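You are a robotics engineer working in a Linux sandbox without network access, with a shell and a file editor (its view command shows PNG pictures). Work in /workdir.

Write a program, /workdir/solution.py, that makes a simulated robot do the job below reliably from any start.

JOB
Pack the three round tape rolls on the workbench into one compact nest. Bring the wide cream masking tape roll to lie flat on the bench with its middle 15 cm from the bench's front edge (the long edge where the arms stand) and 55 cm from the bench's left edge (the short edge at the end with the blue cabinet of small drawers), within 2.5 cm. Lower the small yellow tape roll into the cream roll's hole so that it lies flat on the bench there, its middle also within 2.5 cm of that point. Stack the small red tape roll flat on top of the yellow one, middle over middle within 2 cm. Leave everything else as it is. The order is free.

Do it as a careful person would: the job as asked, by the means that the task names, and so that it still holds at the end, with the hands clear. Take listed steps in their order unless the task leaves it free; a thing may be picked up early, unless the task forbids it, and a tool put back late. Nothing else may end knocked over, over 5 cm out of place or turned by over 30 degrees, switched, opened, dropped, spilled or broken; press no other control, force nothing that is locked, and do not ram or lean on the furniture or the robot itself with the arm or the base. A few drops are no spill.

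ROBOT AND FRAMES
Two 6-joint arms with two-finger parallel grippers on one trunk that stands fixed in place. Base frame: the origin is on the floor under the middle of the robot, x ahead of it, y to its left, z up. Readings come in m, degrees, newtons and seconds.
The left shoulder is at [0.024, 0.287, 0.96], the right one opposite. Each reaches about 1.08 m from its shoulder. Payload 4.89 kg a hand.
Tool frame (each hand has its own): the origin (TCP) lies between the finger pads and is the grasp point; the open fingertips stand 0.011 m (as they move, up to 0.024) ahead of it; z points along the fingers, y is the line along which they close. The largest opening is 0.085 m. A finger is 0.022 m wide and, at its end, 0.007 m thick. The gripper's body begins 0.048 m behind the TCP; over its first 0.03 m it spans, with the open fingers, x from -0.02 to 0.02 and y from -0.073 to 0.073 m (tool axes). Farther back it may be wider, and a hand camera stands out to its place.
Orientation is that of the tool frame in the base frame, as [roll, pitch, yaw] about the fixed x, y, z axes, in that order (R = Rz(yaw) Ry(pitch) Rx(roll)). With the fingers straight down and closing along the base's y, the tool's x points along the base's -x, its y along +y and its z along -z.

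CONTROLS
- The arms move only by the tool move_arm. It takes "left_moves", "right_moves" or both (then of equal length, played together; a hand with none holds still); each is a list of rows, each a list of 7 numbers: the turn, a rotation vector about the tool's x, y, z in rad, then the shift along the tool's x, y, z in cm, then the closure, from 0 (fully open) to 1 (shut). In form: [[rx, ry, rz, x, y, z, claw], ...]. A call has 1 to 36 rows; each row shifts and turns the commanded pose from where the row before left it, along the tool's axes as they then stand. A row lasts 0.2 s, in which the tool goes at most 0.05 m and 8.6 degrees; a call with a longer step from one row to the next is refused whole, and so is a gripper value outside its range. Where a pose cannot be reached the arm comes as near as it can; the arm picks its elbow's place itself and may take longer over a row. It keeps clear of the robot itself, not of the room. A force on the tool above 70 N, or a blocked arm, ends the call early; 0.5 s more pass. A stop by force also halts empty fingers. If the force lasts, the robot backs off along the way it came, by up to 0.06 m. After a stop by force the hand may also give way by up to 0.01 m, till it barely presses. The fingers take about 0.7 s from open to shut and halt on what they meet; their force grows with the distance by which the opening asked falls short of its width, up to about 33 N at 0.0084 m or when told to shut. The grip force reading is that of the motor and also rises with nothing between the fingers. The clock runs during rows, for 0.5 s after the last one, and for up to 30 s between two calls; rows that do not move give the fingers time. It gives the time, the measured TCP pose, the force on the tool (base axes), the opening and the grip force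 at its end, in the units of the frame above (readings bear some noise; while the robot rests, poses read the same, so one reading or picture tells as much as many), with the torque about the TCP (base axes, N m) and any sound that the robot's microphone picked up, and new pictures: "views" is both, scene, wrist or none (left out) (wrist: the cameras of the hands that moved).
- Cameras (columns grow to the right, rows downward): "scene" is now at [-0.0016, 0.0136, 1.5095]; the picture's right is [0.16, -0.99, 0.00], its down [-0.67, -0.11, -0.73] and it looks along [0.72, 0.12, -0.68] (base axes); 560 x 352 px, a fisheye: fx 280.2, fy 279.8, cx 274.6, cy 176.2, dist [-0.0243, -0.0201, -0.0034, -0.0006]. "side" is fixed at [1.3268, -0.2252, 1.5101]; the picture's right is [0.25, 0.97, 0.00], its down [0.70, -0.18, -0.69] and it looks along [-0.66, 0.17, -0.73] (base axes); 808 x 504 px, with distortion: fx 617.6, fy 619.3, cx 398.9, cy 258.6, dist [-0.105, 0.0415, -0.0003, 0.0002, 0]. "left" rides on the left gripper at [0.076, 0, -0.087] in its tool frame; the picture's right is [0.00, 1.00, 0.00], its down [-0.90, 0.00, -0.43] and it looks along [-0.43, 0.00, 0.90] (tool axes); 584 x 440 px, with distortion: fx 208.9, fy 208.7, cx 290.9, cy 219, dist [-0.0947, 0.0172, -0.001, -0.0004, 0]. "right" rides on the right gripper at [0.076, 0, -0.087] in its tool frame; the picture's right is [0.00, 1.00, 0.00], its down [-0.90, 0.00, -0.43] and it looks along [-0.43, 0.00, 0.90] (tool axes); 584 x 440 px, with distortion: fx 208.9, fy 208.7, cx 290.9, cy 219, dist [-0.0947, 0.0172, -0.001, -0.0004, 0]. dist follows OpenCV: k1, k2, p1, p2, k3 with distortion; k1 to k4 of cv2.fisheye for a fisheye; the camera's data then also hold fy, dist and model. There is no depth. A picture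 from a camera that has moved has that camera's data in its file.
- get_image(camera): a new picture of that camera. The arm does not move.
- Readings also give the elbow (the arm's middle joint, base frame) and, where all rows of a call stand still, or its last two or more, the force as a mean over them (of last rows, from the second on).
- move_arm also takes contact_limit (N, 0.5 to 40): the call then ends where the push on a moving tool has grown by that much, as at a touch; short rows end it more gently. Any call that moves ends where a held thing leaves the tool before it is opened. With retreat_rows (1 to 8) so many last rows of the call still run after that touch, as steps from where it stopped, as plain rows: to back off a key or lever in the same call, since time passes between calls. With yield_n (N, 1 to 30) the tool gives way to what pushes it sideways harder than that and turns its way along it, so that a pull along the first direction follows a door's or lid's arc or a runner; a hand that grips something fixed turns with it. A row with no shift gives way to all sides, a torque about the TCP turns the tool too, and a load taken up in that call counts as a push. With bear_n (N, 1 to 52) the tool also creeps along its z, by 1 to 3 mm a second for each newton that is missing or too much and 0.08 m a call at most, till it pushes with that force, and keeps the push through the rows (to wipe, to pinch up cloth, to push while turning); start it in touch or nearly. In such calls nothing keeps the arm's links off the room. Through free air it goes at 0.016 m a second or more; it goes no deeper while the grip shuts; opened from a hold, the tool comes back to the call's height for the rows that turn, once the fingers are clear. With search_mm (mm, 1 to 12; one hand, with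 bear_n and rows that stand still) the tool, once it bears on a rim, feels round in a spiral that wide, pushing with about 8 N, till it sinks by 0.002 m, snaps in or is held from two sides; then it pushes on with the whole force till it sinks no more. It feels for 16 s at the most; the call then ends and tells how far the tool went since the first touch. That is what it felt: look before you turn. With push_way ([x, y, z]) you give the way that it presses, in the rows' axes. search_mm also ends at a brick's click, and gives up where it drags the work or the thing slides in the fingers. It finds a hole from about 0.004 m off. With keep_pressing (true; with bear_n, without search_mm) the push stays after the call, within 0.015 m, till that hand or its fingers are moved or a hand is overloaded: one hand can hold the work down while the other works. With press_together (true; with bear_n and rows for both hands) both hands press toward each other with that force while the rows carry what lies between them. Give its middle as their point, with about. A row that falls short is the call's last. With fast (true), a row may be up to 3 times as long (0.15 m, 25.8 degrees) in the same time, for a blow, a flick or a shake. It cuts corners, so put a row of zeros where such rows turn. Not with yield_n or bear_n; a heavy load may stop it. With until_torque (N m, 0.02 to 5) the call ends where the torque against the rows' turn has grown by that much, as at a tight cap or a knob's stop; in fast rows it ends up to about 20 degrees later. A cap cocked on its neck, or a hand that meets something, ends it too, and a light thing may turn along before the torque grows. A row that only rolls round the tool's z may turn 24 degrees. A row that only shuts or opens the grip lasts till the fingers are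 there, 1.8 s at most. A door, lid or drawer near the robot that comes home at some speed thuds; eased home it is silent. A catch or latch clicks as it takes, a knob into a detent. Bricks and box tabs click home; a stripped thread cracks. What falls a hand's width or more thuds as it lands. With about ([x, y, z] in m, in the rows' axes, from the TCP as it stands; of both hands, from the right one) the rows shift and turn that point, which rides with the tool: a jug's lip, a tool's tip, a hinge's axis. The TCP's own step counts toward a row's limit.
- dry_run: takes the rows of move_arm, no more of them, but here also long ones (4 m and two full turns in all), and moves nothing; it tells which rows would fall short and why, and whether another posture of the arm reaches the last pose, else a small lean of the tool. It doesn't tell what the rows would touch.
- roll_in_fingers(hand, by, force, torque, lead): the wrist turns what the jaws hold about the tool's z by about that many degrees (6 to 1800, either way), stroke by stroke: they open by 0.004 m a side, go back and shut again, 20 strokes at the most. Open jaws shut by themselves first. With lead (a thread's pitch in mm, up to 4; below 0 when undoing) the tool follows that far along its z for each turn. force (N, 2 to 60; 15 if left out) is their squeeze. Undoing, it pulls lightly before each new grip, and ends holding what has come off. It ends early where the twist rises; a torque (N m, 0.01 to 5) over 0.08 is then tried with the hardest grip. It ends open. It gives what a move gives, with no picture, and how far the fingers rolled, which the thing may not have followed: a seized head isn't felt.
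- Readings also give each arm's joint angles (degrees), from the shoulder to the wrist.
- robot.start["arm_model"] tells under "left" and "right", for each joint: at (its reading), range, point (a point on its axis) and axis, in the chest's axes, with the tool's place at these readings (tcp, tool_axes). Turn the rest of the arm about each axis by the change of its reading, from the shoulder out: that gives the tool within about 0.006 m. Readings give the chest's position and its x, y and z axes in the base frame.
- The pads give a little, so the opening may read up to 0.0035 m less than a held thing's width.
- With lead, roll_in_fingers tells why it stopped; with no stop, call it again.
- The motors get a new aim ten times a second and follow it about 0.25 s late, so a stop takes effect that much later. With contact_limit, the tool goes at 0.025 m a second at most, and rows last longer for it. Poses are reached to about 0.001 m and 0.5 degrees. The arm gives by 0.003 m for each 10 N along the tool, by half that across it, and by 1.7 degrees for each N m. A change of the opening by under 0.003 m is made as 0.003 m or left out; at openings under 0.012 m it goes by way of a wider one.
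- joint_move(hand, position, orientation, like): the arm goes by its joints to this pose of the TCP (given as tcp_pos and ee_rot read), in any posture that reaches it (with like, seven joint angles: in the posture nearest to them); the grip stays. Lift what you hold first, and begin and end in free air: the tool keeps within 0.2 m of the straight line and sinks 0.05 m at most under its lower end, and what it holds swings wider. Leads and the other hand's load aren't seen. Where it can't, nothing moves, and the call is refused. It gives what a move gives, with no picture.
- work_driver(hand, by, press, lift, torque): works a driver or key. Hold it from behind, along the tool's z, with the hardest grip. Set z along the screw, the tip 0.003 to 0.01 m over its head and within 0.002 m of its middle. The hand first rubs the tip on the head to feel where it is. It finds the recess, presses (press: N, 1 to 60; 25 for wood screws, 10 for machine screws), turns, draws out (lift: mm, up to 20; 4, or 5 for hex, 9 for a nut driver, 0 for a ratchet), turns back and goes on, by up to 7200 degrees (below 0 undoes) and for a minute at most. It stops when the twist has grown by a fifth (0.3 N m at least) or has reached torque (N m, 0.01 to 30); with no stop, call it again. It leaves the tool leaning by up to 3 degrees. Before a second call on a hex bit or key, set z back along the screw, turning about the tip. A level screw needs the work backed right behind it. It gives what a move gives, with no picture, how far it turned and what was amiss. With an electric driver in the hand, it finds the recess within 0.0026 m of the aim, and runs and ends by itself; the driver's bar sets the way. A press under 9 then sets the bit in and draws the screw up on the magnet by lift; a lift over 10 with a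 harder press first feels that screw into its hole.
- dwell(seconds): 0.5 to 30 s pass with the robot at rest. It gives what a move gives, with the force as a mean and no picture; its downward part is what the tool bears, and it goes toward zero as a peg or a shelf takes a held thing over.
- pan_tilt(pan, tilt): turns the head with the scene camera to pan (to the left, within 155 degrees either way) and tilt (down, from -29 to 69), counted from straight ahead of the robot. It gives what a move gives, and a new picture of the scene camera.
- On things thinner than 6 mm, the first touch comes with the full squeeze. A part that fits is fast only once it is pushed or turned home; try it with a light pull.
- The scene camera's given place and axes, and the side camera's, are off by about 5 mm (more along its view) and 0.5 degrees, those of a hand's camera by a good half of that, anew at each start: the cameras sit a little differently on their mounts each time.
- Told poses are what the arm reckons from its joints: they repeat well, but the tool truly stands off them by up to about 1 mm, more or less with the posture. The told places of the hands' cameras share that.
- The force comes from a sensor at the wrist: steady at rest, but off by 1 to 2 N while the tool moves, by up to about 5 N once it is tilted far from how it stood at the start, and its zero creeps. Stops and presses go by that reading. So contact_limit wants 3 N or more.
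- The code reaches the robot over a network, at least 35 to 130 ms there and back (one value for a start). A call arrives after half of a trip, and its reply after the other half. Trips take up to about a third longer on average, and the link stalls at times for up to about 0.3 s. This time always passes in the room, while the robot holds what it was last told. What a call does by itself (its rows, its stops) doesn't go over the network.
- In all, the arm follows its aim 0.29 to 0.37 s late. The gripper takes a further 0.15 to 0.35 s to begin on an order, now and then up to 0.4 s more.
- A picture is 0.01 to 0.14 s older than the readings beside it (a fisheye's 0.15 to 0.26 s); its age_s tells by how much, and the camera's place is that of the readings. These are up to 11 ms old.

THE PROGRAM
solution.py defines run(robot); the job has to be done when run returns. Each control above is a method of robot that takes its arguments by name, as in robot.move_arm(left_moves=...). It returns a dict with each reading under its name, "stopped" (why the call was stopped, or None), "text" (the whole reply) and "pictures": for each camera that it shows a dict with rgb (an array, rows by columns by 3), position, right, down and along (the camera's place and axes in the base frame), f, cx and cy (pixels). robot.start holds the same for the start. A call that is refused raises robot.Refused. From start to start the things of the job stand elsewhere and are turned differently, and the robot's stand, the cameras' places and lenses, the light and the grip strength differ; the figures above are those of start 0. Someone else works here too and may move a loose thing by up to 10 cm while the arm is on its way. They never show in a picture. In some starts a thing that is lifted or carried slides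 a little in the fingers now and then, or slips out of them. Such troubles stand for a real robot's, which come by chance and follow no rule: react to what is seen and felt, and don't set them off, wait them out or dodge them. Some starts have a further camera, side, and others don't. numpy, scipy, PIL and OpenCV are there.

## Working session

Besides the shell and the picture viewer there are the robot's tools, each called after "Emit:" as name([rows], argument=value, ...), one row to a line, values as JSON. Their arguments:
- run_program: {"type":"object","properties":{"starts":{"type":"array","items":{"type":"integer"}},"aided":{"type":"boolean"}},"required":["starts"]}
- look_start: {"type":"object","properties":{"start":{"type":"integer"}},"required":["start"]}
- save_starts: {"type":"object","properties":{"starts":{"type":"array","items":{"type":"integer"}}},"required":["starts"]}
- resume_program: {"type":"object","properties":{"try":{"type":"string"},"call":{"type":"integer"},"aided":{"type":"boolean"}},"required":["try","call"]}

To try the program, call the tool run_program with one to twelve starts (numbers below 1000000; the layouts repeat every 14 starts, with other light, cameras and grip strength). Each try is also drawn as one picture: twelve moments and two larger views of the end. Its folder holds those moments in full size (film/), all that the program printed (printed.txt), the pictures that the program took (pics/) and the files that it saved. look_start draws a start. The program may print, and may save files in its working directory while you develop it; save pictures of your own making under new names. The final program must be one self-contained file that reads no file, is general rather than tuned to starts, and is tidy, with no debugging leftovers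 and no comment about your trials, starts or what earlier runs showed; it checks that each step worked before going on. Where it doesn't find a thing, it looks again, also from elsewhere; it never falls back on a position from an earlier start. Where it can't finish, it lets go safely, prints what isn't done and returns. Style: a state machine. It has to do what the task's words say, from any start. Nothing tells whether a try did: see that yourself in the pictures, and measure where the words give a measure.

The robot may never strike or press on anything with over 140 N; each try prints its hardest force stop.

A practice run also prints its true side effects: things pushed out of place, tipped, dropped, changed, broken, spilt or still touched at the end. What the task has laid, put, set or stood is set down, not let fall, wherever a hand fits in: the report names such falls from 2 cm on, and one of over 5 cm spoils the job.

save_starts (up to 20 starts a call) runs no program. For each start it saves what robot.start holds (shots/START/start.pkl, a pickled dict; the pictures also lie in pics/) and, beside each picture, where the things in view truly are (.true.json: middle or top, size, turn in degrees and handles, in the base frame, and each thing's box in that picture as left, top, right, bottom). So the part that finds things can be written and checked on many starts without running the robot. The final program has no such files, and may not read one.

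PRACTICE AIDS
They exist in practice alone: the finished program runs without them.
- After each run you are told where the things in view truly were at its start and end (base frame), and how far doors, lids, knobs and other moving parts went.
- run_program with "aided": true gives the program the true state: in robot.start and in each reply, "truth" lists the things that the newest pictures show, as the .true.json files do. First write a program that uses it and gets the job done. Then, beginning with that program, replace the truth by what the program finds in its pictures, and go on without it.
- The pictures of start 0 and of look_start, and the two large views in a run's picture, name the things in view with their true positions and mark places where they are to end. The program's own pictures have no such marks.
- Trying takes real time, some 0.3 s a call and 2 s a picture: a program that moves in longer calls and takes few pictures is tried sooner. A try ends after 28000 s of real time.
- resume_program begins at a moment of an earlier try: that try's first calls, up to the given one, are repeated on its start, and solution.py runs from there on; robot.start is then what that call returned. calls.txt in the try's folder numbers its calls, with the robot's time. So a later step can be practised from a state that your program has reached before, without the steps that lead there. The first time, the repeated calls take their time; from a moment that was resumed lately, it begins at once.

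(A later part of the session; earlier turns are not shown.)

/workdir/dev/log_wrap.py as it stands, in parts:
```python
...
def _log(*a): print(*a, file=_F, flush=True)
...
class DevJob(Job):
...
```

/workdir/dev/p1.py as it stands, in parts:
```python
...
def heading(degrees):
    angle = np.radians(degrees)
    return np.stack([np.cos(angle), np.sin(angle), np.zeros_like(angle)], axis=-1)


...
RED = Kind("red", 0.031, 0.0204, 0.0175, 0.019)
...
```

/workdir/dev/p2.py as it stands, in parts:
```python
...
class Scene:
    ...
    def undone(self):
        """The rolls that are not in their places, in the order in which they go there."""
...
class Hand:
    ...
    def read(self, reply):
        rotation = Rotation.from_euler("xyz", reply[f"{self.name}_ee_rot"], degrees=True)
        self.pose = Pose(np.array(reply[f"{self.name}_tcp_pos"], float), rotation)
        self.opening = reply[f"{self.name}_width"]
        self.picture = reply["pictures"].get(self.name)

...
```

```bash
cd /workdir && sed -n 1,420p dev/p2.py
```

```text
# ---------------------------------------------------------------------------------------------
# The scene
# ---------------------------------------------------------------------------------------------

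class Scene:
    """What the pictures have shown of the bench and of the rolls on it."""

    def __init__(self):
        self.rolls = {}
        self.goal = None
        self.height, self.height_seen_from = USUAL_BENCH_HEIGHT, 1.0
        self.grid = top_view_grid([0.8, 0, 0], 0.9, MAP_CELL)
        self.bare = np.zeros(self.grid.shape[:2], bool)

    def others(self, *kinds):
        return [self.rolls[kind] for kind in KINDS if kind in self.rolls and kind not in kinds]

    def note_bare_wood(self, view):
        grid = self.grid + UP * self.height
        self.bare |= (view.from_above(view.wood, grid)[0] > 0.5) & (view.range_to(grid) < FAR)

    def is_bare(self, points):
        cells = np.round((points - self.grid[0, 0])[:, :2] / MAP_CELL).T
        return map_coordinates(self.bare.astype(float), cells, order=0) > 0

    def update_roll(self, view, kind):
        """Take in what the picture shows of a roll that is not in the hand; True if it is seen."""
        known, others = self.rolls.get(kind), self.others(kind)
        in_range = known and view.range_to(known.centre) < FAR
        seen, coloured = view.shows(known, others) if in_range else (0, 0)
        if 0.1 < seen < 0.6 and coloured > 0.7:
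            return True     # too hidden to be measured, but what shows of it is where it was
        roll = refit_roll(view, known, others) if in_range else None
        roll = roll or find_roll(view, kind, others, self.height)
        if roll is None:
            if seen > 0.3 and coloured < 0.2:
                del self.rolls[kind]
            return False

        distance = view.range_to(roll.centre)
        if (kind is CREAM and roll.tilt < 3 and distance < self.height_seen_from
                and abs(roll.base - self.height) < 0.04 * self.height_seen_from):
            self.height, self.height_seen_from = roll.base, distance
        # A picture gives the direction better than the distance: slide the roll onto the bench.
        if roll.tilt < 7 and abs(roll.base - self.height) < 0.04 * distance:
            ray = roll.centre - view.camera.position
            place = roll.centre + ray * (self.height - roll.base) / ray[2]
            roll = Roll.lying(kind, place, self.height)
        if not known or distance < NEAR or apart(roll.centre, known.centre) > 0.05 * distance:
            self.rolls[kind] = roll
        return True

    def in_hole(self, kind, layer):
        """Whether a small roll lies flat in the cream roll's hole: lowest (0), or on the other (1)."""
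        roll, cream = self.rolls.get(kind), self.rolls.get(CREAM)
        return bool(roll and cream and apart(roll.centre, cream.centre) < PLAY + 0.004
                    and roll.lies_at(cream.base + layer * kind.height))

    def passengers(self, kind):
        """The small roll that lies in this roll's hole, and is moved with it."""
        return [small for small in (YELLOW, RED) if kind is CREAM and self.in_hole(small, 0)]

    def undone(self):
        """The rolls that are not in their places, in the order in which they go there."""
        cream = self.rolls.get(CREAM)
        in_place = {
            CREAM: (cream and self.goal is not None and cream.lies_at(self.height)
                    and apart(cream.centre, self.goal) < GOAL_TOLERANCE),
            YELLOW: self.in_hole(YELLOW, 0) or self.in_hole(RED, 1),    # red hides what bears it
            RED: self.in_hole(RED, 1),
        }
        return [kind for kind, done in in_place.items() if not done]

    def next_move(self):
        """The roll to move next, and whether it goes to its place or only out of the way."""
        kind = self.undone()[0]
        roll = self.rolls.get(kind)
        for other in self.others(kind, CREAM):
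            if self.in_hole(other.kind, 0) and kind is not YELLOW:
                continue
            on_top = roll and other.gap(roll) < 0 and other.base > roll.base + 0.004
            if on_top or other.gap(self.place_for(CREAM)) < 0.008:
                return other.kind, False
        return kind, True

    def place_for(self, kind):
        """The roll as it is to lie in the end."""
        if kind is CREAM:
            return Roll.lying(CREAM, self.goal, self.height)
        middle = self.rolls[CREAM].centre
        if kind is YELLOW:
            return Roll.lying(YELLOW, middle, self.height)
        between = (middle + self.rolls[YELLOW].centre) / 2
        return Roll.lying(RED, between, self.height + YELLOW.height)

    def free_spot_for(self, roll, hands):
        """The roll on bare wood, away from the goal and the other rolls, in reach of these hands."""
        room = distance_transform_edt(self.bare) * MAP_CELL
        for other in [*self.others(roll.kind, *self.passengers(roll.kind)), self.place_for(CREAM)]:
            room = np.minimum(room, apart(self.grid, other.centre) - other.kind.outer)
        reach = np.max([apart(self.grid, hand.base) for hand in hands], axis=0)
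        cost = (100 * np.maximum(roll.kind.outer + 0.02 - room, 0)
                + 10 * np.maximum(roll.kind.outer + 0.07 - room, 0)
                + 40 * np.maximum(reach - EASY_REACH, 0)
                + reach + 0.4 * apart(self.grid, roll.centre))
        place = self.grid[np.unravel_index(cost.argmin(), cost.shape)]
        return Roll.lying(roll.kind, place, self.height)


# ---------------------------------------------------------------------------------------------
# The hands
# ---------------------------------------------------------------------------------------------

class Slipped(Exception):
    """The roll has left the fingers."""


class Obstructed(Exception):
    """A move was cut short by something other than a touch that was asked for."""


class Hand:
    def __init__(self, robot, name, side):
        self.robot, self.name = robot, name
        self.base = ARM_BASE * [1, side, 1]
        self.waiting_place = WAITING_PLACE * [1, side, 1]
        self.asked_opening = MAX_OPENING
        self.mount_error = None
        self.read(robot.start)

    def read(self, reply):
        rotation = Rotation.from_euler("xyz", reply[f"{self.name}_ee_rot"], degrees=True)
        self.pose = Pose(np.array(reply[f"{self.name}_tcp_pos"], float), rotation)
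        self.opening = reply[f"{self.name}_width"]
        self.picture = reply["pictures"].get(self.name)

    def azimuth(self, point):
        x, y, _ = point - self.base
        return np.degrees(np.arctan2(y, x))

    def strain(self, pose):
        """A cost for holding this pose and for rising from it; infinite if the arm cannot."""
        fingers = pose.rotation.apply(UP)
        wrist = pose.position + 0.08 * UP - TOOL_LENGTH * fingers
        lean = np.arctan2(fingers @ heading(self.azimuth(wrist)), -fingers[2])
        out = np.sqrt(max(apart(wrist, self.base) ** 2 - WRIST_SIDE_OFFSET ** 2, 0))
        spare = ARM_LENGTH - np.hypot(out - WRIST_LINK * np.cos(lean),
                                      wrist[2] - self.base[2] - WRIST_LINK * np.sin(lean))
        twist = abs(tool_angles(pose.rotation)[0] - self.azimuth(pose.position))
        slant = angle_between(fingers, -UP)
        if spare < 0.012 or twist > MAX_TWIST or slant > MAX_SLANT:
            return np.inf
        return max(0.04 - spare, 0) / 0.015 + twist / 180 + slant / 12

    def vantage(self, place, height):
        """A pose at this height over the place, or as near to that as the arm reaches."""
        yaw = self.azimuth(place)
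        pose = Pose(level(place) + UP * height, tool_down(yaw))
        while np.isinf(self.strain(pose)) and apart(pose.position, self.base) > 0.3:
            pose = pose.moved(-0.01 * heading(yaw))
        return pose

    def play(self, steps, **options):
        """Run the steps as rows; True if they ended early at a touch that was asked for."""
        closure = 1 - self.asked_opening / MAX_OPENING
        rows = [[*map(float, step), float(closure)] for step in steps]
        for first in range(0, len(rows), MAX_ROWS):
            moves = {f"{self.name}_moves": rows[first:first + MAX_ROWS]}
            reply = self.robot.move_arm(**moves, **options)
            self.read(reply)
            if reply["stopped"]:
                if "left the tool" in reply["stopped"]:
                    raise Slipped
                if "contact_limit" not in options:
                    raise Obstructed(reply["stopped"])
                return True
        return False

    def move(self, target, step, **options):
        """Go in a straight line. The yaw is never wrapped, so the wrist stays within its range."""
        ends = np.array([[*pose.position, *tool_angles(pose.rotation)] for pose in (self.pose, target)])
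        shift, turn = np.linalg.norm((ends[1] - ends[0]).reshape(2, 3), axis=1)
        count = int(max(shift / step, turn / TURN_STEP)) + 1
        poses = [Pose(way[:3], tool_down(*way[3:])) for way in np.linspace(*ends, count + 1)]
        changes = [before.inverse().then(after) for before, after in zip(poses, poses[1:])]
        steps = [[*change.rotation.as_rotvec(), *100 * change.position] for change in changes]
        return self.play(steps, **options)

    def feel(self, target):
        """Move slowly toward the target; True if something was touched on the way."""
        return self.move(target, FEELING_STEP, contact_limit=TOUCH_FORCE)

    def open_to(self, opening):
        self.asked_opening = opening
        self.play(np.zeros((2, 6)))

    def view(self):
        self.play(np.zeros((1, 6)), views="wrist")
        view = View(self.picture, self.pose, self.opening)
        if self.mount_error is None and self.opening > MAX_OPENING - 0.001:
            self.mount_error = measure_mount_error(view)
        if self.mount_error is not None:
            view.camera = view.camera.then(self.mount_error)
        return view


# ---------------------------------------------------------------------------------------------
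# Grasps
# ---------------------------------------------------------------------------------------------

@dataclass(frozen=True)
class Grasp:
    hand: Hand
    roll: Roll          # as it lies
    pose: Pose
    width: float        # of what the fingers close on
    opening: float      # of the fingers on their way in

    def above(self, height):
        return self.pose.moved(self.roll.axis * height)

    def following(self, roll):
        return replace(self, roll=roll, pose=self.pose.moved(roll.centre - self.roll.centre))

    def resembles(self, other):
        return (apart(self.pose.position, other.pose.position) < 0.02
                and self.pose.turn_to(other.pose) < 25)


def crowding(points, rolls):
    """A cost for finger points that come close to these rolls; infinite if they touch."""
    clearance = min((roll.distance(points).min() for roll in rolls), default=np.inf)
    return max(0.008 - clearance, 0) / 0.001 if clearance > 0.001 else np.inf


def rated_grasps(scene, hand, kind, for_the_nest):
    """The ways in which this hand can take the roll, each with a cost.

    A roll is taken by its wall, with one finger in its hole, or across its outside. Only a finger
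    on the wall fits between yellow and cream, and on red the fingertips have to stay above cream.
    """
    roll, passengers = scene.rolls[kind], scene.passengers(kind)
    bystanders = scene.others(kind, *passengers)
    wall = kind.outer - kind.hole + passengers[0].wall if passengers else kind.wall
    holds = [(1, wall), (-1, wall)]
    if kind is RED or (kind is YELLOW and not for_the_nest):
        holds.append((0, 2 * kind.outer))
    leans, tip_heights = (0, 12, -12, 25, -25, 38, -38, 50, -50), (0.004, 0.011)
    if for_the_nest and kind is not CREAM:
        leans, tip_heights = (0,), (0.007 if kind is YELLOW else 0.009,)

    upright = turn_between(UP, roll.axis)
    yaws = hand.azimuth(roll.centre) + np.arange(-90, 91, 15)
    for yaw, lean, (side, width), tip_height in product(yaws, leans, holds, tip_heights):
        rotation = upright * tool_down(yaw, lean)
        rise = tip_height + FINGER_HALF_WIDTH * abs(np.sin(np.radians(lean))) - kind.height / 2
        offset = rotation.apply([0, side * (kind.outer - width / 2), -fingertip_reach(width)])
        pose = Pose(roll.centre + roll.axis * rise + offset, rotation)
        cost = hand.strain(pose) + 300 * tip_height + abs(lean) / 25
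        if np.isinf(cost):
            continue
        closed = pose.to_base(finger_points(width))
        if closed[:, 2].min() < scene.height + 0.002:
            continue
        cost += crowding(closed, bystanders)
        for slack in (0.023, 0.018, 0.008):
            opening = min(width + slack, MAX_OPENING)
            fingers = pose.to_base(finger_points(opening))
            over_clutter = 1 - scene.is_bare(fingers).mean()
            yield (cost + crowding(fingers, [*scene.rolls.values()]) + 3 * over_clutter,
                   Grasp(hand, roll, pose, width, opening))


def placing_pose(scene, grasp, held, place, for_the_nest):
    """The tool pose that sets the roll on the place, turned to suit reach and room; or None.

    A roll that was taken while tipped may be set on a free spot still partly tipped.
    """
    tool = grasp.hand.pose
    neighbours = [other for other in scene.others(held.kind, *scene.passengers(held.kind))
                  if other.gap(place) > 0]
    levelling = turn_between(held.axis, UP).as_rotvec()
    best, best_cost = None, np.inf
    for yaw, share in product(range(-180, 180, 15), (1,) if for_the_nest else (1, 0.6, 0.2)):
        turn = Rotation.from_euler("z", yaw, degrees=True) * Rotation.from_rotvec(share * levelling)
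        turned = replace(held, axis=turn.apply(held.axis))
        centre = level(place.centre) + UP * (place.base + turned.half_span)
        pose = Pose(centre + turn.apply(tool.position - held.centre), turn * tool.rotation)
        cost = (abs(yaw) / 90 + turned.tilt / 8 + grasp.hand.strain(pose)
                + crowding(pose.to_base(finger_points(grasp.opening)), neighbours))
        if cost < best_cost:
            best, best_cost = pose, cost
    return best


# ---------------------------------------------------------------------------------------------
# The state machine
# ---------------------------------------------------------------------------------------------

class State(Enum):
    SURVEY = auto()
    PLAN = auto()
    SEARCH = auto()
    APPROACH = auto()
    GRIP = auto()
    CARRY = auto()
    LOWER = auto()
    RELEASE = auto()
    INSPECT = auto()
    WITHDRAW = auto()
    GIVE_UP = auto()
    DONE = auto()


class Job:
    """Each state is a method that returns the next state."""

    def __init__(self, robot):
        self.robot = robot
        self.left, self.right = Hand(robot, "left", 1), Hand(robot, "right", -1)
        self.scene = Scene()
        self.seen = set()           # the rolls that the last picture showed
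        self.grasp = None           # the grasp that is being made or held
        self.for_the_nest = False   # whether its roll goes to its place, or to a free spot
        self.load = {}              # the rolls in the hand, in the tool frame
        self.failed_grasps = []
        self.plans = self.searches = self.alignments = self.obstructions = 0

    def run(self):
        handlers = {
            State.SURVEY: self.survey, State.PLAN: self.plan, State.SEARCH: self.search,
            State.APPROACH: self.approach, State.GRIP: self.grip, State.CARRY: self.carry,
            State.LOWER: self.lower, State.RELEASE: self.release, State.INSPECT: self.inspect,
            State.WITHDRAW: self.withdraw, State.GIVE_UP: self.give_up,
        }
        state = State.SURVEY
        while state is not State.DONE:
            try:
                state = handlers[state]()
            except Slipped:
                state = self.after_slip()
            except (Obstructed, self.robot.Refused) as reason:
                state = self.after_obstruction(reason)

    # ----- States

    def survey(self):
        """Get an overview of the rolls, and measure the goal from the bench's corner."""
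        self.look_from(self.right, ROLL_OUTLOOKS[0], OVERVIEW_HEIGHT)
        for outlook in CORNER_OUTLOOKS:
            goals = []
            while len(goals) < 2:
                view = self.look_from(self.left, outlook, OVERVIEW_HEIGHT)
                front, left = find_bench_edges(view, self.scene.height)
                if left is None:
                    break
                goals.append(measured_from(front, left, FROM_FRONT_EDGE, FROM_LEFT_EDGE))
                outlook = measured_from(front, left, 0.12, 0.2)     # with the camera over the edge
            if len(goals) == 2 and apart(*goals) < 0.02:
                self.scene.goal = goals[1]
                return State.PLAN
        print("The bench's front left corner was not found.")
        return State.GIVE_UP

    def plan(self):
        """Choose the roll to move next, where it goes, and how to take it."""
        if not self.scene.undone():
            return State.WITHDRAW
        self.plans += 1
        if self.plans > MAX_PLANS:
            return State.GIVE_UP
        kind, to_its_place = self.scene.next_move()
        if kind not in self.scene.rolls:
            return State.SEARCH

        cost, self.grasp = self.best_grasp([self.left, self.right], kind, for_the_nest=False)
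        self.for_the_nest = False
        if to_its_place:
            direct_cost, direct = self.best_grasp([self.nest_hand()], kind, for_the_nest=True)
            if direct_cost < cost + DETOUR_COST:
                self.grasp, self.for_the_nest = direct, True
        if self.grasp is None:
            print(f"No hand can take the {kind.name} roll as it seems to lie; looking again.")
            return State.SEARCH
        return State.APPROACH

    def search(self):
        """Look for the roll that is needed: where it was last seen, then along the bench."""
        self.searches += 1
        if self.searches > MAX_SEARCHES:
            return State.GIVE_UP
        kind, _ = self.scene.next_move()
        variation = 0.05 * heading(137.0 * self.searches)
        outlooks = [(place, OVERVIEW_HEIGHT) for place in ROLL_OUTLOOKS + variation]
        if self.grasp is not None:
            outlooks.insert(0, (self.grasp.hand.pose.position + variation, INSPECTION_HEIGHT))
        if kind in self.scene.rolls:
            outlooks.insert(0, (self.scene.rolls[kind].centre + variation, INSPECTION_HEIGHT))
        for place, height in outlooks:
            self.look_from(self.nearest_hand(place), place, height)
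            if kind in self.seen:
                break
        return State.PLAN

    def approach(self):
        """Come to just above the roll, making sure on the way that it is still there."""
        hand = self.grasp.hand
        self.travel(hand, self.grasp.above(0.075), self.grasp.opening)
        if not self.roll_is_there(within=0.008):
            return State.PLAN
        hand.move(self.grasp.above(0.035), CARRY_STEP)
        return State.GRIP if self.roll_is_there(within=0.004) else State.PLAN

    def grip(self):
        """Lower the fingers round the roll and close them; the opening tells if they have it."""
        hand, kind = self.grasp.hand, self.grasp.roll.kind
        touched = hand.feel(self.grasp.pose)
        if touched or np.linalg.norm(hand.pose.position - self.grasp.pose.position) > 0.004:
```

```bash
cd /workdir && sed -n 420,900p dev/p2.py; echo ------; cat dev/log_wrap.py; echo ------; cat dev/stress_drop.py; echo -----; cat dev/brief.py
```

```text
        if touched or np.linalg.norm(hand.pose.position - self.grasp.pose.position) > 0.004:
            self.note_failure("the fingers did not get round it")
            return State.INSPECT
        if not self.roll_is_there(within=0.004):
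            return State.INSPECT
        hand.open_to(0)
        if abs(hand.opening - self.grasp.width) > 0.005:
            self.note_failure("the fingers did not close on it")
            return State.RELEASE
        to_tool = hand.pose.inverse()
        self.load = {held: self.scene.rolls[held].carried(to_tool)
                     for held in [kind, *self.scene.passengers(kind)]}
        self.alignments = 0
        return State.CARRY

    def carry(self):
        """Lift the roll clear or bring it level over its place, one checked move at a time."""
        hand, roll = self.grasp.hand, self.held_roll()
        self.alignments += 1
        if self.for_the_nest and (self.scene.next_move() != (roll.kind, True)
                                  or self.alignments > MAX_ALIGNMENTS):
            return self.set_aside()
        place = self.destination()
        target = placing_pose(self.scene, self.grasp, roll, place, self.for_the_nest)
        if target is None or self.alignments > MAX_ALIGNMENTS:
            return self.set_aside() if self.for_the_nest else State.LOWER

        near_enough = apart(roll.centre, place.centre) < (0.002 if self.for_the_nest else 0.015)
        if near_enough and hand.pose.turn_to(target) < 4:
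            return State.LOWER
        height = self.carrying_height(roll, place)
        if roll.bottom < height - CARRY_CLEARANCE / 2:
            hand.move(hand.pose.moved(UP * (height - roll.bottom)), CARRY_STEP)
        else:
            hand.move(target.moved(UP * (height - place.base)), CARRY_STEP)
        self.look(hand)
        return State.CARRY

    def lower(self):
        """Lower the roll until it is borne; the height at which that happens tells if it is home."""
        hand, roll = self.grasp.hand, self.held_roll()
        if self.for_the_nest and roll.kind is YELLOW:
            # Once the roll dips into the hole, move it to one side to make room for the finger.
            fingertips = hand.pose.position[2] - fingertip_reach(hand.opening)
            dip = (roll.bottom + fingertips) / 2 - self.scene.rolls[CREAM].top
            if hand.feel(hand.pose.moved(-UP * dip)):
                return self.set_aside()
            aside = unit(level(roll.centre - hand.pose.position))
            hand.move(hand.pose.moved(aside * PLAY), FEELING_STEP)
        self.touch_down()
        if self.for_the_nest and self.held_roll().bottom > self.destination().base + 0.012:
            return self.set_aside()
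        return State.RELEASE

    def release(self):
        """Open the fingers; inside the cream roll's hole there is room for only a little."""
        in_hole = self.for_the_nest and self.grasp.roll.kind is YELLOW
        self.load = {}
        self.grasp.hand.open_to(self.grasp.width + 0.004 if in_hole else self.grasp.opening)
        return State.INSPECT

    def inspect(self):
        """See from above how the roll has come to lie."""
        hand = self.grasp.hand
        roll = self.scene.rolls.get(self.grasp.roll.kind)
        self.look_from(hand, roll.centre if roll else hand.pose.position, INSPECTION_HEIGHT)
        if roll and roll.kind not in self.seen:
            self.scene.rolls.pop(roll.kind, None)
        return State.PLAN

    def withdraw(self):
        """Take the hands away from the nest, and see that it still stands."""
        hand = self.nest_hand()
        place = self.scene.goal - 0.1 * heading(hand.azimuth(self.scene.goal))
        self.look_from(hand, place, OVERVIEW_HEIGHT)
        if self.scene.undone():
            return State.PLAN
        print("Done: the three rolls are nested at the goal.")
        return State.DONE

    def give_up(self):
        """Put down what is held, take the hands away and say what is not done."""
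        if self.load:
            with suppress(Slipped, Obstructed, self.robot.Refused):
                self.touch_down()
            with suppress(Slipped, Obstructed, self.robot.Refused):
                self.release()
        for hand in (self.left, self.right):
            with suppress(Slipped, Obstructed, self.robot.Refused):
                self.park(hand)
        steps = {CREAM: "the cream roll does not lie at the goal",
                 YELLOW: "the yellow roll does not lie in the cream roll's hole",
                 RED: "the red roll is not stacked on the yellow one"}
        for kind in self.scene.undone():
            print(f"Not done: {steps[kind]}.")
        return State.DONE

    # ----- Ways out of trouble

    def after_slip(self):
        self.note_failure("it slipped out of the fingers")
        self.held_roll()
        return State.RELEASE

    def after_obstruction(self, reason):
        print(f"A move was cut short: {reason}")
        self.obstructions += 1
        if self.obstructions > MAX_OBSTRUCTIONS:
            return State.GIVE_UP
        if self.load:
            self.for_the_nest = False
            return State.LOWER
        if self.grasp is not None:
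            self.failed_grasps.append(self.grasp)
        return State.SURVEY if self.scene.goal is None else State.PLAN

    def set_aside(self):
        print(f"The {self.grasp.roll.kind.name} roll cannot go to its place now; setting it aside.")
        self.for_the_nest, self.alignments = False, 0
        return State.CARRY

    def note_failure(self, what):
        print(f"The {self.grasp.roll.kind.name} roll: {what}.")
        self.failed_grasps.append(self.grasp)

    # ----- Looking

    def look(self, hand):
        """Take a picture with this hand, and bring the scene and the load up to date."""
        view = hand.view()
        if self.load:
            self.check_load(view)
        self.scene.note_bare_wood(view)
        self.seen = {kind for kind in KINDS
                     if kind not in self.load and self.scene.update_roll(view, kind)}
        return view

    def look_from(self, hand, place, height):
        self.travel(hand, hand.vantage(place, self.scene.height + height), MAX_OPENING)
        return self.look(hand)

    def check_load(self, view):
        """Make sure that the roll is still held, and follow it if it has slid in the fingers."""
        if view.opening < self.grasp.width - 0.007:
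            raise Slipped
        expected = self.held_roll()
        roll = refit_roll(view, expected, self.scene.others(expected.kind))
        if roll is not None:
            if angle_between(roll.axis, expected.axis) < 3:
                roll = replace(roll, axis=expected.axis)
            self.load[roll.kind] = roll.carried(view.tool.inverse())
            self.held_roll()

    def roll_is_there(self, within):
        """Look at the roll that is to be taken, and let the grasp follow a small correction."""
        planned = self.grasp.roll
        self.look(self.grasp.hand)
        if planned.kind not in self.seen:
            self.note_failure("it is not seen where it was")
            self.scene.rolls.pop(planned.kind, None)
            return False
        roll = self.scene.rolls[planned.kind]
        if (np.linalg.norm(roll.centre - planned.centre) > within
                or angle_between(roll.axis, planned.axis) > 8):
            return False
        self.grasp = self.grasp.following(roll)
        fingers = self.grasp.pose.to_base(finger_points(self.grasp.opening))
        return np.isfinite(crowding(fingers, self.scene.others(roll.kind)))

    # ----- Choosing

    def nearest_hand(self, place):
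        return min(self.left, self.right, key=lambda hand: apart(place, hand.base))

    def nest_hand(self):
        return self.nearest_hand(self.scene.goal)

    def best_grasp(self, hands, kind, for_the_nest):
        best_cost, best = np.inf, None
        for hand in hands:
            for cost, grasp in rated_grasps(self.scene, hand, kind, for_the_nest):
                if cost < best_cost:
                    cost += FAILURE_COST * sum(map(grasp.resembles, self.failed_grasps))
                if cost < best_cost:
                    best_cost, best = cost, grasp
        return best_cost, best

    def held_roll(self):
        """The roll in the hand; the scene learns where the hand has taken its load."""
        for kind, roll in self.load.items():
            self.scene.rolls[kind] = roll.carried(self.grasp.hand.pose)
        return self.scene.rolls.get(self.grasp.roll.kind)

    def destination(self):
        roll = self.held_roll()
        if self.for_the_nest:
            return self.scene.place_for(roll.kind)
        return self.scene.free_spot_for(roll, [self.grasp.hand, self.nest_hand()])

    def carrying_height(self, roll, place):
        """Just high enough for the underside of the roll to clear what lies along the way."""
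        way = np.linspace(roll.centre, place.centre, 30)
        tops = [other.top for other in self.scene.others(*self.load)
                if apart(way, other.centre).min() < other.kind.outer + roll.kind.outer + 0.02]
        return max([self.scene.height + CREAM.height, *tops]) + CARRY_CLEARANCE

    # ----- Moving

    def touch_down(self):
        hand = self.grasp.hand
        hand.feel(hand.pose.moved(UP * (self.scene.height - 0.01 - self.held_roll().bottom)))
        self.held_roll()

    def rise(self, hand):
        missing = self.scene.height + TRAVEL_HEIGHT - hand.pose.position[2]
        if missing > 0.01:
            hand.move(hand.pose.moved(UP * missing), CARRY_STEP)

    def park(self, hand):
        place = hand.waiting_place + UP * (self.scene.height + OVERVIEW_HEIGHT)
        if apart(hand.pose.position, place) > 0.02:
            self.rise(hand)
            hand.move(Pose(place, tool_down(0)), TRAVEL_STEP)

    def travel(self, hand, target, opening):
        """Take the empty hand to the target, above the rolls and with the other hand away."""
        self.park(self.right if hand is self.left else self.left)
        self.rise(hand)
        if opening != hand.asked_opening:
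            hand.open_to(opening)
        hand.move(target, TRAVEL_STEP)


def run(robot):
    Job(robot).run()
------


# ===== DEV =====
import pickle, time as _time
_F = open('log.txt', 'w')
def _log(*a): print(*a, file=_F, flush=True)
_LOOKS = []
class _Spy:
    def __init__(s, robot):
        s._r, s.start, s.Refused, s.truth, s.t = robot, robot.start, robot.Refused, robot.start.get('truth'), 0
    def move_arm(s, **kw):
        r = s._r.move_arm(**kw); s.t = r['time']; h = 'left' if 'left_moves' in kw else 'right'
        s.last = r; s.truth = r.get('truth')
        if r['stopped']: _log('     stop', r['stopped'][:40], 'F', r[h + '_contact_force'], 'w', r[h + '_width'])
        return r
def _mm(v): return '(' + ' '.join('%.1f' % (1e3 * x) for x in v) + ')'
class DevJob(Job):
    def look(self, hand):
        try:
            return super().look(hand)
        finally:
            spy = self.robot; out = []
            for k, r in self.scene.rolls.items():
                ts = [t for t in spy.truth or [] if t['name'] == ('masking tape' if k is CREAM else 'insulating tape')]
                flag = 'H' if k in self.load else '*' if k in self.seen else ''
                if ts and flag:
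                    t = min(ts, key=lambda t: np.linalg.norm(r.centre - t['centre']))
                    out.append('%s%s err%s tilt %.0f/%.0f' % (k.name[0], flag, _mm(r.centre - t['centre']), r.tilt, t['tilt']))
                elif flag: out.append('%s%s %s tilt %.0f' % (k.name[0], flag, _mm(r.centre), r.tilt))
                else: out.append(k.name[0])
            _log('   look', len(_LOOKS), hand.name[0], _mm(hand.pose.position), 'w%.1f' % (hand.opening * 1e3), '|', ' | '.join(out))
            _LOOKS.append(dict(r={k: v for k, v in spy.last.items() if k != 'text'}, hand=hand.name, rolls={k.name: (r.centre, r.axis) for k, r in self.scene.rolls.items()},
                               me=None if hand.mount_error is None else (hand.mount_error.position, hand.mount_error.rotation.as_rotvec())))
def _wrap(name):
    def f(self, *a):
        t0 = _time.process_time()
        s = getattr(Job, name)(self, *a)
        extra = ''
        if name == 'plan' and s is State.APPROACH:
            g = self.grasp; extra = '%s %s %s at %s ang %s w %.0f open %.0f' % (g.hand.name, g.roll.kind.name, 'NEST' if self.for_the_nest else 'aside', _mm(g.roll.centre), tool_angles(g.pose.rotation).round(), g.width * 1e3, g.opening * 1e3)
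        if name == 'survey': extra = 'goal %s height %.4f' % (self.scene.goal, self.scene.height)
        if name == 'lower' and self.load: extra = 'bottom %.1f' % (1e3 * (self.held_roll().bottom - self.scene.height))
        _log('%.1f' % self.robot.t, name, '->', s.name, extra, 'cpu %.1f' % (_time.process_time() - t0))
        return s
    setattr(DevJob, name, f)
for _n in 'survey plan search approach grip carry lower release inspect withdraw give_up after_slip after_obstruction'.split(): _wrap(_n)
def run(robot):
    job = DevJob(_Spy(robot))
    try: job.run()
    finally:
        _log('height', job.scene.height)
        pickle.dump(dict(looks=_LOOKS, bare=job.scene.bare), open('log.pkl', 'wb'))
------

_rng = np.random.default_rng(int(_time.time() * 1000) % 2**31)
_drops = {YELLOW: 4, RED: 4}
_lower0 = DevJob.lower
def _lower(self):
    k = self.grasp.roll.kind
    if self.for_the_nest and _drops.get(k, 0) > 0:
        _drops[k] -= 1
        d, a = _rng.choice([_rng.uniform(0.011, 0.03), _rng.uniform(0.03, 0.08)], p=[0.55, 0.45]), _rng.uniform(0, 360)
        hand = self.grasp.hand
        hand.move(hand.pose.moved(d * heading(a)), CARRY_STEP); self.held_roll()
        self.load = {}
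        hand.open_to(min(MAX_OPENING, self.grasp.width + 0.008))
        ts = [(t['centre'], round(t['tilt'])) for t in self.robot.truth if 'tape' in t['name']]
        _log('after_DROP', k.name, 'off %.0f dir %.0f' % (d * 1e3, a))
        return State.INSPECT
    return _lower0(self)
DevJob.lower = _lower
_inspect0 = DevJob.inspect
def _inspect(self):
    s = _inspect0(self); k = self.grasp.roll.kind; r = self.scene.rolls.get(k); c = self.scene.rolls.get(CREAM)
    _log('after_inspect', k.name, 'look', len(_LOOKS) - 1, 'est', r and c and 'off %.0f base %.0f tilt %.0f' % (1e3 * apart(r.centre, c.centre), 1e3 * (r.base - self.scene.height), r.tilt),
         'true', [(round(1e3 * (t['centre'][2] - 0.7895)), round(t['tilt'])) for t in self.robot.truth if t['name'] == 'insulating tape'])
    return s
DevJob.inspect = _inspect
MAX_PLANS = 70
-----
import sys,re,glob
for pat in sys.argv[1:]:
  for d in sorted(glob.glob('/workdir/runs/'+pat)):
    print('==',d.split('/')[-1])
    for l in open(d+'/log.txt'):
        l=l.rstrip()
        if l.startswith('   look'):
            bad=[m.group(0) for m in re.finditer(r'(\w[H*]) err\(([^)]*)\) tilt (\d+)/(\d+)',l) if max(abs(float(x)) for x in m.group(2).split())>(3 if m.group(1)[1]=='H' else 5) or abs(int(m.group(3))-int(m.group(4)))>4]
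            if bad: print('    ',l.split('|')[0].strip(),bad)
        elif re.search(r'survey|plan ->|search|after_|give_up|height|approach -> PLAN|grip -> (INSPECT|RELEASE)|lower -> CARRY',l): print(re.sub(r' cpu.*','',l))
        elif 'lower ->' in l and abs(float(l.split('bottom')[1].split()[0])%19-9.5)<6.5: print(l)
```

```bash
cd /workdir && cat dev/p1.py dev/p2.py dev/log_wrap.py dev/stress_drop.py > solution.py && python3 -c "import ast;ast.parse(open('solution.py').read())" && echo ok
```

```text
ok
```

Emit:
run_program(starts=[7,8,11], aided=true)

```text
start 7: the program ran to its end; ended at 287 s after 181 calls; force stops 0; side effects: none; picture: runs/009_start7/film.png
truly, at the start (base frame, m): masking tape middle [0.827, 0.03, 0.792], turned 97.0 degrees; workbench front strip top [0.805, -0.05, 0.78], turned -90.0 degrees; insulating tape middle [0.849, -0.109, 0.789], turned -169.0 degrees; insulating tape middle [0.85, -0.239, 0.789], turned 133.0 degrees
truly, at the end (base frame, m): masking tape middle [0.83, 0.246, 0.792], turned 99.0 degrees; workbench front strip top [0.805, -0.05, 0.78], turned -90.0 degrees; insulating tape middle [0.829, 0.247, 0.789], turned 174.0 degrees; insulating tape middle [0.829, 0.245, 0.808], turned 139.0 degrees; tester key middle [0.995, 0.216, 0.807], slid to -0.0 (shut 0.0, open 0.002); solder wire dispenser middle [0.976, 0.394, 0.788], turned -87.0 degrees; parts tester middle [1.014, 0.24, 0.793], turned -90.0 degrees; brown power board middle [0.991, 0.015, 0.792], turned to -0.0 degrees (shut -12.0, open 35.0); brown headphone board middle [1.02, 0.052, 0.786], turned to 0.0 degrees (shut -30.0, open 30.0); four-wire ribbon middle [1.008, 0.021, 0.788], turned to 0.0 degrees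 (shut -35.0, open 5.0); solder chamber middle [1.111, 0.339, 0.801], turned 90.0 degrees
truly, parts that move: brown power board turns from -12 (shut) to 35 (open) degrees: -0 at the start, -0 to -0 on the way, -0 at the end; four-wire ribbon turns from -35 (shut) to 5 (open) degrees: 0 at the start, 0 to 0 on the way, 0 at the end; brown headphone board turns from -30 (shut) to 30 (open) degrees: 0 at the start, 0 to 0 on the way, 0 at the end; nippers handle turns from 0 (shut) to 21 (open) degrees: -0 at the start, -0 to -0 on the way, -0 at the end; screwdriver bit turns from 0 (shut) to 360 (open) degrees: -0 at the start, -0 to -0 on the way, -0 at the end; volume wheel turns from 0 (shut) to 240 (open) degrees: -0 at the start, -0 to -0 on the way, -0 at the end; tweezers leg turns from 0 (shut) to 4 (open) degrees: -0 at the start, -0 to -0 on the way, -0 at the end; tester key slides from 0 (shut) to 2 (open) mm: -0 at the start, -0 to -0 on the way, -0 at the end
Done: the three rolls are nested at the goal.

start 8: the program ran to its end; ended at 298 s after 192 calls; force stops 0; side effects: none; picture: runs/009_start8/film.png
truly, at the start (base frame, m): masking tape middle [0.863, -0.015, 0.792], turned 59.0 degrees; workbench front strip top [0.805, -0.1, 0.78], turned -90.0 degrees; insulating tape middle [0.873, -0.168, 0.789], turned 51.0 degrees; insulating tape middle [0.848, -0.281, 0.789], turned -56.0 degrees; tester key middle [0.995, 0.166, 0.807], slid to -0.0 (shut 0.0, open 0.002); parts tester middle [1.014, 0.19, 0.793], turned -90.0 degrees; solder wire dispenser middle [0.976, 0.344, 0.788], turned -87.0 degrees; old 100 F capacitor c10 middle [0.994, -0.003, 0.786], turned -71.0 degrees; old 100 F capacitor c11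 middle [0.997, -0.01, 0.786], turned -71.0 degrees; brown power board middle [0.991, -0.035, 0.792], turned to -0.0 degrees (shut -12.0, open 35.0); brown headphone board middle [1.02, 0.002, 0.786], turned to 0.0 degrees (shut -30.0, open 30.0); four-wire ribbon middle [1.008, -0.029, 0.788], turned to 0.0 degrees (shut -35.0, open 5.0)
truly, at the end (base frame, m): masking tape middle [0.831, 0.202, 0.792], turned 56.0 degrees; workbench front strip top [0.805, -0.1, 0.78], turned -90.0 degrees; insulating tape middle [0.831, 0.2, 0.789], turned 60.0 degrees; insulating tape middle [0.831, 0.202, 0.808], turned -59.0 degrees; tester key middle [0.995, 0.166, 0.807], slid to -0.0 (shut 0.0, open 0.002); solder wire dispenser middle [0.976, 0.344, 0.788], turned -87.0 degrees; parts tester middle [1.014, 0.19, 0.793], turned -90.0 degrees; old 100 F capacitor c10 middle [0.994, -0.003, 0.785], turned -71.0 degrees; old 100 F capacitor c11 middle [0.996, -0.01, 0.785], turned -71.0 degrees; brown headphone board middle [1.02, 0.002, 0.786], turned to 0.0 degrees (shut -30.0, open 30.0); brown power board middle [0.991, -0.035, 0.792], turned to -0.0 degrees (shut -12.0, open 35.0); solder chamber middle [1.111, 0.289, 0.801], turned 90.0 degrees; four-wire ribbon middle [1.008, -0.029, 0.788], turned to 0.0 degrees (shut -35.0, open 5.0); tweezers leg middle [0.963, 0.542, 0.783], turned to -0.0 degrees (shut 0.0, open 4.0); tweezers middle [0.968, 0.531, 0.783], turned -86.0 degrees
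truly, parts that move: tester key slides from 0 (shut) to 2 (open) mm: -0 at the start, -0 to -0 on the way, -0 at the end; brown power board turns from -12 (shut) to 35 (open) degrees: -0 at the start, -0 to -0 on the way, -0 at the end; brown headphone board turns from -30 (shut) to 30 (open) degrees: 0 at the start, 0 to 0 on the way, 0 at the end; four-wire ribbon turns from -35 (shut) to 5 (open) degrees: 0 at the start, 0 to 0 on the way, 0 at the end; tweezers leg turns from 0 (shut) to 4 (open) degrees: -0 at the start, -0 to -0 on the way, -0 at the end; screwdriver loosen key slides from 0 (shut) to 1 (open) mm: -0 at the start, -0 to -0 on the way, -0 at the end; screwdriver tighten key slides from 0 (shut) to 1 (open) mm: -0 at the start, -0 to -0 on the way, -0 at the end; vice jaw slides from 0 (shut) to 8 (open) mm: -0 at the start, -0 to -0 on the way, -0 at the end
The yellow roll: it slipped out of the fingers.
Done: the three rolls are nested at the goal.

start 11: the program ran to its end; ended at 263 s after 177 calls; force stops 0; side effects: insulating tape was let fall 3 cm into its place; picture: runs/009_start11/film.png
truly, at the start (base frame, m): masking tape middle [0.815, 0.054, 0.792], turned -33.0 degrees; workbench front strip top [0.805, -0.05, 0.78], turned -90.0 degrees; insulating tape middle [0.796, -0.096, 0.789], turned 49.0 degrees; insulating tape middle [0.82, -0.296, 0.789], turned -108.0 degrees
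truly, at the end (base frame, m): masking tape middle [0.832, 0.248, 0.792], turned -26.0 degrees; workbench front strip top [0.805, -0.05, 0.78], turned -90.0 degrees; insulating tape middle [0.828, 0.247, 0.789], turned 50.0 degrees; insulating tape middle [0.83, 0.246, 0.808], turned -101.0 degrees; tester spring contact middle [0.976, 0.265, 0.79], slid to -0.0 (shut 0.0, open 0.002); tester key middle [0.995, 0.216, 0.807], slid to -0.0 (shut 0.0, open 0.002); solder wire dispenser middle [0.976, 0.394, 0.788], turned -87.0 degrees; parts tester middle [1.014, 0.24, 0.793], turned -90.0 degrees; brown power board middle [0.991, 0.015, 0.792], turned to -0.0 degrees (shut -12.0, open 35.0); brown headphone board middle [1.02, 0.052, 0.786], turned to 0.0 degrees (shut -30.0, open 30.0); four-wire ribbon middle [1.008, 0.021, 0.788], turned to 0.0 degrees (shut -35.0, open 5.0); solder chamber middle [1.111, 0.339, 0.801], turned 90.0 degrees
truly, parts that move: brown power board turns from -12 (shut) to 35 (open) degrees: -0 at the start, -0 to -0 on the way, -0 at the end; four-wire ribbon turns from -35 (shut) to 5 (open) degrees: 0 at the start, 0 to 0 on the way, 0 at the end; brown headphone board turns from -30 (shut) to 30 (open) degrees: 0 at the start, 0 to 0 on the way, 0 at the end; nippers handle turns from 0 (shut) to 21 (open) degrees: -0 at the start, -0 to -0 on the way, -0 at the end; screwdriver bit turns from 0 (shut) to 360 (open) degrees: -0 at the start, -0 to -0 on the way, -0 at the end; volume wheel turns from 0 (shut) to 240 (open) degrees: -0 at the start, -0 to -0 on the way, -0 at the end; tweezers leg turns from 0 (shut) to 4 (open) degrees: -0 at the start, -0 to -0 on the way, -0 at the end; tester key slides from 0 (shut) to 2 (open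) mm: -0 at the start, -0 to -0 on the way, -0 at the end
The red roll: it slipped out of the fingers.
Done: the three rolls are nested at the goal.
```

```bash
cd /workdir && python3 dev/brief.py '009_*' | cut -c1-170
```

```text
== 009_start11
14.0 survey -> PLAN goal [0.83135945 0.25001212 0.        ] height 0.7787
14.0 plan -> APPROACH left cream NEST at (815.0 54.5 791.2) ang [-71.  -0.  -0.] w 20 open 43
after_inspect cream look 8 est off 0 base 0 tilt 0 true [(0, 0), (0, 0)]
44.5 plan -> APPROACH left yellow NEST at (795.3 -96.1 789.5) ang [-110.   -0.   -0.] w 17 open 35
after_DROP yellow off 22 dir 329
after_inspect yellow look 14 est off 4 base 0 tilt 0 true [(0, 0), (0, 0)]
75.6 plan -> APPROACH right red aside at (819.0 -296.1 789.5) ang [ 9. -0. -0.] w 62 open 85
86.6 approach -> PLAN 
86.6 plan -> APPROACH right red aside at (790.8 -219.6 789.6) ang [15. -0. -0.] w 62 open 85
after_inspect red look 22 est off 256 base 0 tilt 0 true [(0, 0), (0, 0)]
113.9 plan -> APPROACH left red NEST at (779.0 -0.7 789.6) ang [-30.  -0.  -0.] w 62 open 85
after_DROP red off 29 dir 324
after_inspect red look 28 est off 27 base 25 tilt 1 true [(0, 0), (24, 0)]
146.1 plan -> APPROACH left red NEST at (850.9 231.6 814.3) ang [-13.  -1.  -0.] w 62 open 85
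after_DROP red off 68 dir 176
after_inspect red look 34 est off 75 base 14 tilt 31 true [(0, 0), (15, 31)]
167.6 plan -> APPROACH left red NEST at (756.1 250.8 803.7) ang [-15.  31.  -4.] w 62 open 85
after_DROP red off 14 dir 326
after_inspect red look 40 est off 8 base 20 tilt 6 true [(0, 0), (22, 6)]
190.7 plan -> APPROACH left red NEST at (836.8 245.1 809.9) ang [62. -0.  6.] w 17 open 35
after_DROP red off 75 dir 189
after_inspect red look 46 est off 76 base 13 tilt 27 true [(0, 0), (15, 30)]
217.5 plan -> APPROACH left red NEST at (757.5 234.8 802.1) ang [-18.  24. -15.] w 62 open 85
233.1 after_slip -> RELEASE 
after_inspect red look 51 est off 41 base 25 tilt 1 true [(0, 0), (24, 0)]
238.8 plan -> APPROACH left red NEST at (797.4 225.6 814.0) ang [-15.   1.  -0.] w 62 open 85
after_inspect red look 57 est off 3 base 20 tilt 1 true [(0, 0), (19, 0)]
260.8 plan -> WITHDRAW 
height 0.7799021333098398
== 009_start7
15.0 survey -> PLAN goal [0.82906492 0.24767394 0.        ] height 0.7785
15.0 plan -> APPROACH left cream NEST at (828.1 31.0 791.0) ang [-57.  -0.  -0.] w 20 open 43
24.5 approach -> PLAN 
24.5 plan -> APPROACH left cream NEST at (852.0 120.5 792.5) ang [-21.  -0.  -0.] w 20 open 43
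after_inspect cream look 10 est off 0 base 0 tilt 0 true [(0, 0), (0, 0)]
51.8 plan -> APPROACH right yellow aside at (849.6 -109.2 789.5) ang [21. -0. -0.] w 62 open 85
after_inspect yellow look 16 est off 251 base 0 tilt 0 true [(0, 0), (0, 0)]
85.4 plan -> APPROACH left yellow NEST at (780.1 -0.1 790.2) ang [-30.  -0.  -0.] w 17 open 35
after_DROP yellow off 26 dir 292
after_inspect yellow look 22 est off 2 base 0 tilt 0 true [(0, 0), (0, 0)]
118.8 plan -> APPROACH right red aside at (849.7 -238.9 790.2) ang [13. -0. -0.] w 62 open 85
after_inspect red look 28 est off 253 base 0 tilt 0 true [(0, 0), (0, 0)]
151.9 plan -> APPROACH left red NEST at (780.7 -1.8 790.2) ang [-30.  -0.  -0.] w 62 open 85
after_DROP red off 23 dir 6
after_inspect red look 34 est off 18 base 23 tilt 12 true [(0, 0), (23, 11)]
185.8 plan -> APPROACH left red NEST at (846.8 247.8 813.6) ang [-13.  12.  -3.] w 62 open 85
after_DROP red off 29 dir 224
after_inspect red look 40 est off 27 base 24 tilt 1 true [(0, 0), (24, 0)]
209.1 plan -> APPROACH left red NEST at (808.5 227.3 814.1) ang [-14.   1.  -0.] w 62 open 85
after_DROP red off 15 dir 257
after_inspect red look 46 est off 8 base 22 tilt 5 true [(0, 0), (23, 6)]
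232.0 plan -> APPROACH left red NEST at (826.6 238.4 811.7) ang [-13.  -1.   5.] w 62 open 85
after_DROP red off 52 dir 67
after_inspect red look 52 est off 73 base 14 tilt 33 true [(0, 0), (15, 33)]
256.8 plan -> APPROACH left red NEST at (856.9 313.5 803.6) ang [  3. -16.  29.] w 62 open 85
after_inspect red look 58 est off 1 base 20 tilt 0 true [(0, 0), (19, 0)]
284.6 plan -> WITHDRAW 
height 0.7802057675930064
== 009_start8
13.2 survey -> PLAN goal [0.8325 0.2026 0.    ] height 0.7789
13.2 plan -> APPROACH left cream NEST at (864.6 -15.9 791.4) ang [-118.   -0.   -0.] w 20 open 43
after_inspect cream look 8 est off 0 base 0 tilt 0 true [(0, 0), (0, 0)]
48.0 plan -> APPROACH right yellow aside at (874.3 -169.6 789.5) ang [17. -0. -0.] w 62 open 85
67.7 after_slip -> RELEASE 
after_inspect yellow look 13 est off 336 base 0 tilt 0 true [(0, 0), (0, 0)]
74.0 plan -> APPROACH right yellow aside at (856.4 -132.5 790.4) ang [20. -0. -0.] w 62 open 85
after_inspect yellow look 19 est off 207 base 0 tilt 0 true [(0, 0), (0, 0)]
100.5 plan -> APPROACH left yellow NEST at (790.6 -1.0 790.4) ang [-30.  -0.  -0.] w 17 open 35
after_DROP yellow off 23 dir 258
after_inspect yellow look 25 est off 1 base 0 tilt 0 true [(0, 0), (0, 0)]
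132.3 plan -> APPROACH right red aside at (847.2 -280.8 790.4) ang [10. -0. -0.] w 62 open 80
after_inspect red look 31 est off 207 base 0 tilt 0 true [(0, 0), (0, 0)]
165.6 plan -> APPROACH left red NEST at (790.1 -0.4 790.4) ang [-30.  -0.  -0.] w 62 open 85
after_DROP red off 15 dir 58
after_inspect red look 37 est off 11 base 23 tilt 6 true [(0, 0), (23, 7)]
196.9 plan -> APPROACH left red NEST at (838.0 210.7 813.0) ang [-30.   1.  -6.] w 62 open 85
after_DROP red off 20 dir 313
after_inspect red look 43 est off 13 base 22 tilt 9 true [(0, 0), (23, 8)]
220.3 plan -> APPROACH left red NEST at (841.2 192.5 812.2) ang [-16.   8.   3.] w 62 open 85
after_DROP red off 26 dir 191
after_inspect red look 49 est off 20 base 24 tilt 11 true [(0, 0), (24, 12)]
243.7 plan -> APPROACH left red NEST at (812.9 196.7 813.7) ang [ 44. -10.  -5.] w 62 open 85
after_DROP red off 14 dir 106
after_inspect red look 55 est off 12 base 22 tilt 7 true [(0, 0), (23, 8)]
269.8 plan -> APPROACH left red NEST at (828.2 213.2 812.3) ang [15.  1. -7.] w 62 open 85
after_inspect red look 61 est off 0 base 20 tilt 0 true [(0, 0), (19, 0)]
295.0 plan -> WITHDRAW 
height 0.7805459714792007
```

```bash
cd /workdir && cat > dev/stress_shift.py <<'EOF'

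_rng = np.random.default_rng(int(_time.time() * 1000) % 2**31)
_st = dict(n=0)
_plan0 = DevJob.plan
def _plan(self):
    u = self.scene.undone()
    if _st['n'] == 0 and u == [RED]:
        _st['n'] = 1
        _st['d'] = _rng.uniform(0.03, 0.09) * heading(_rng.choice([90, -90]) + _rng.uniform(-25, 25))
        self.scene.goal = self.scene.goal + _st['d']
        _log('after_SHIFT', _st['d'])
    elif _st['n'] == 1 and u == []:
        _st['n'] = 2
        self.scene.goal = self.scene.goal - _st['d']
        _log('after_SHIFT back')
    return _plan0(self)
DevJob.plan = _plan
EOF
cat dev/p1.py dev/p2.py dev/log_wrap.py dev/stress_shift.py > solution.py
```

```text
(no output)
```

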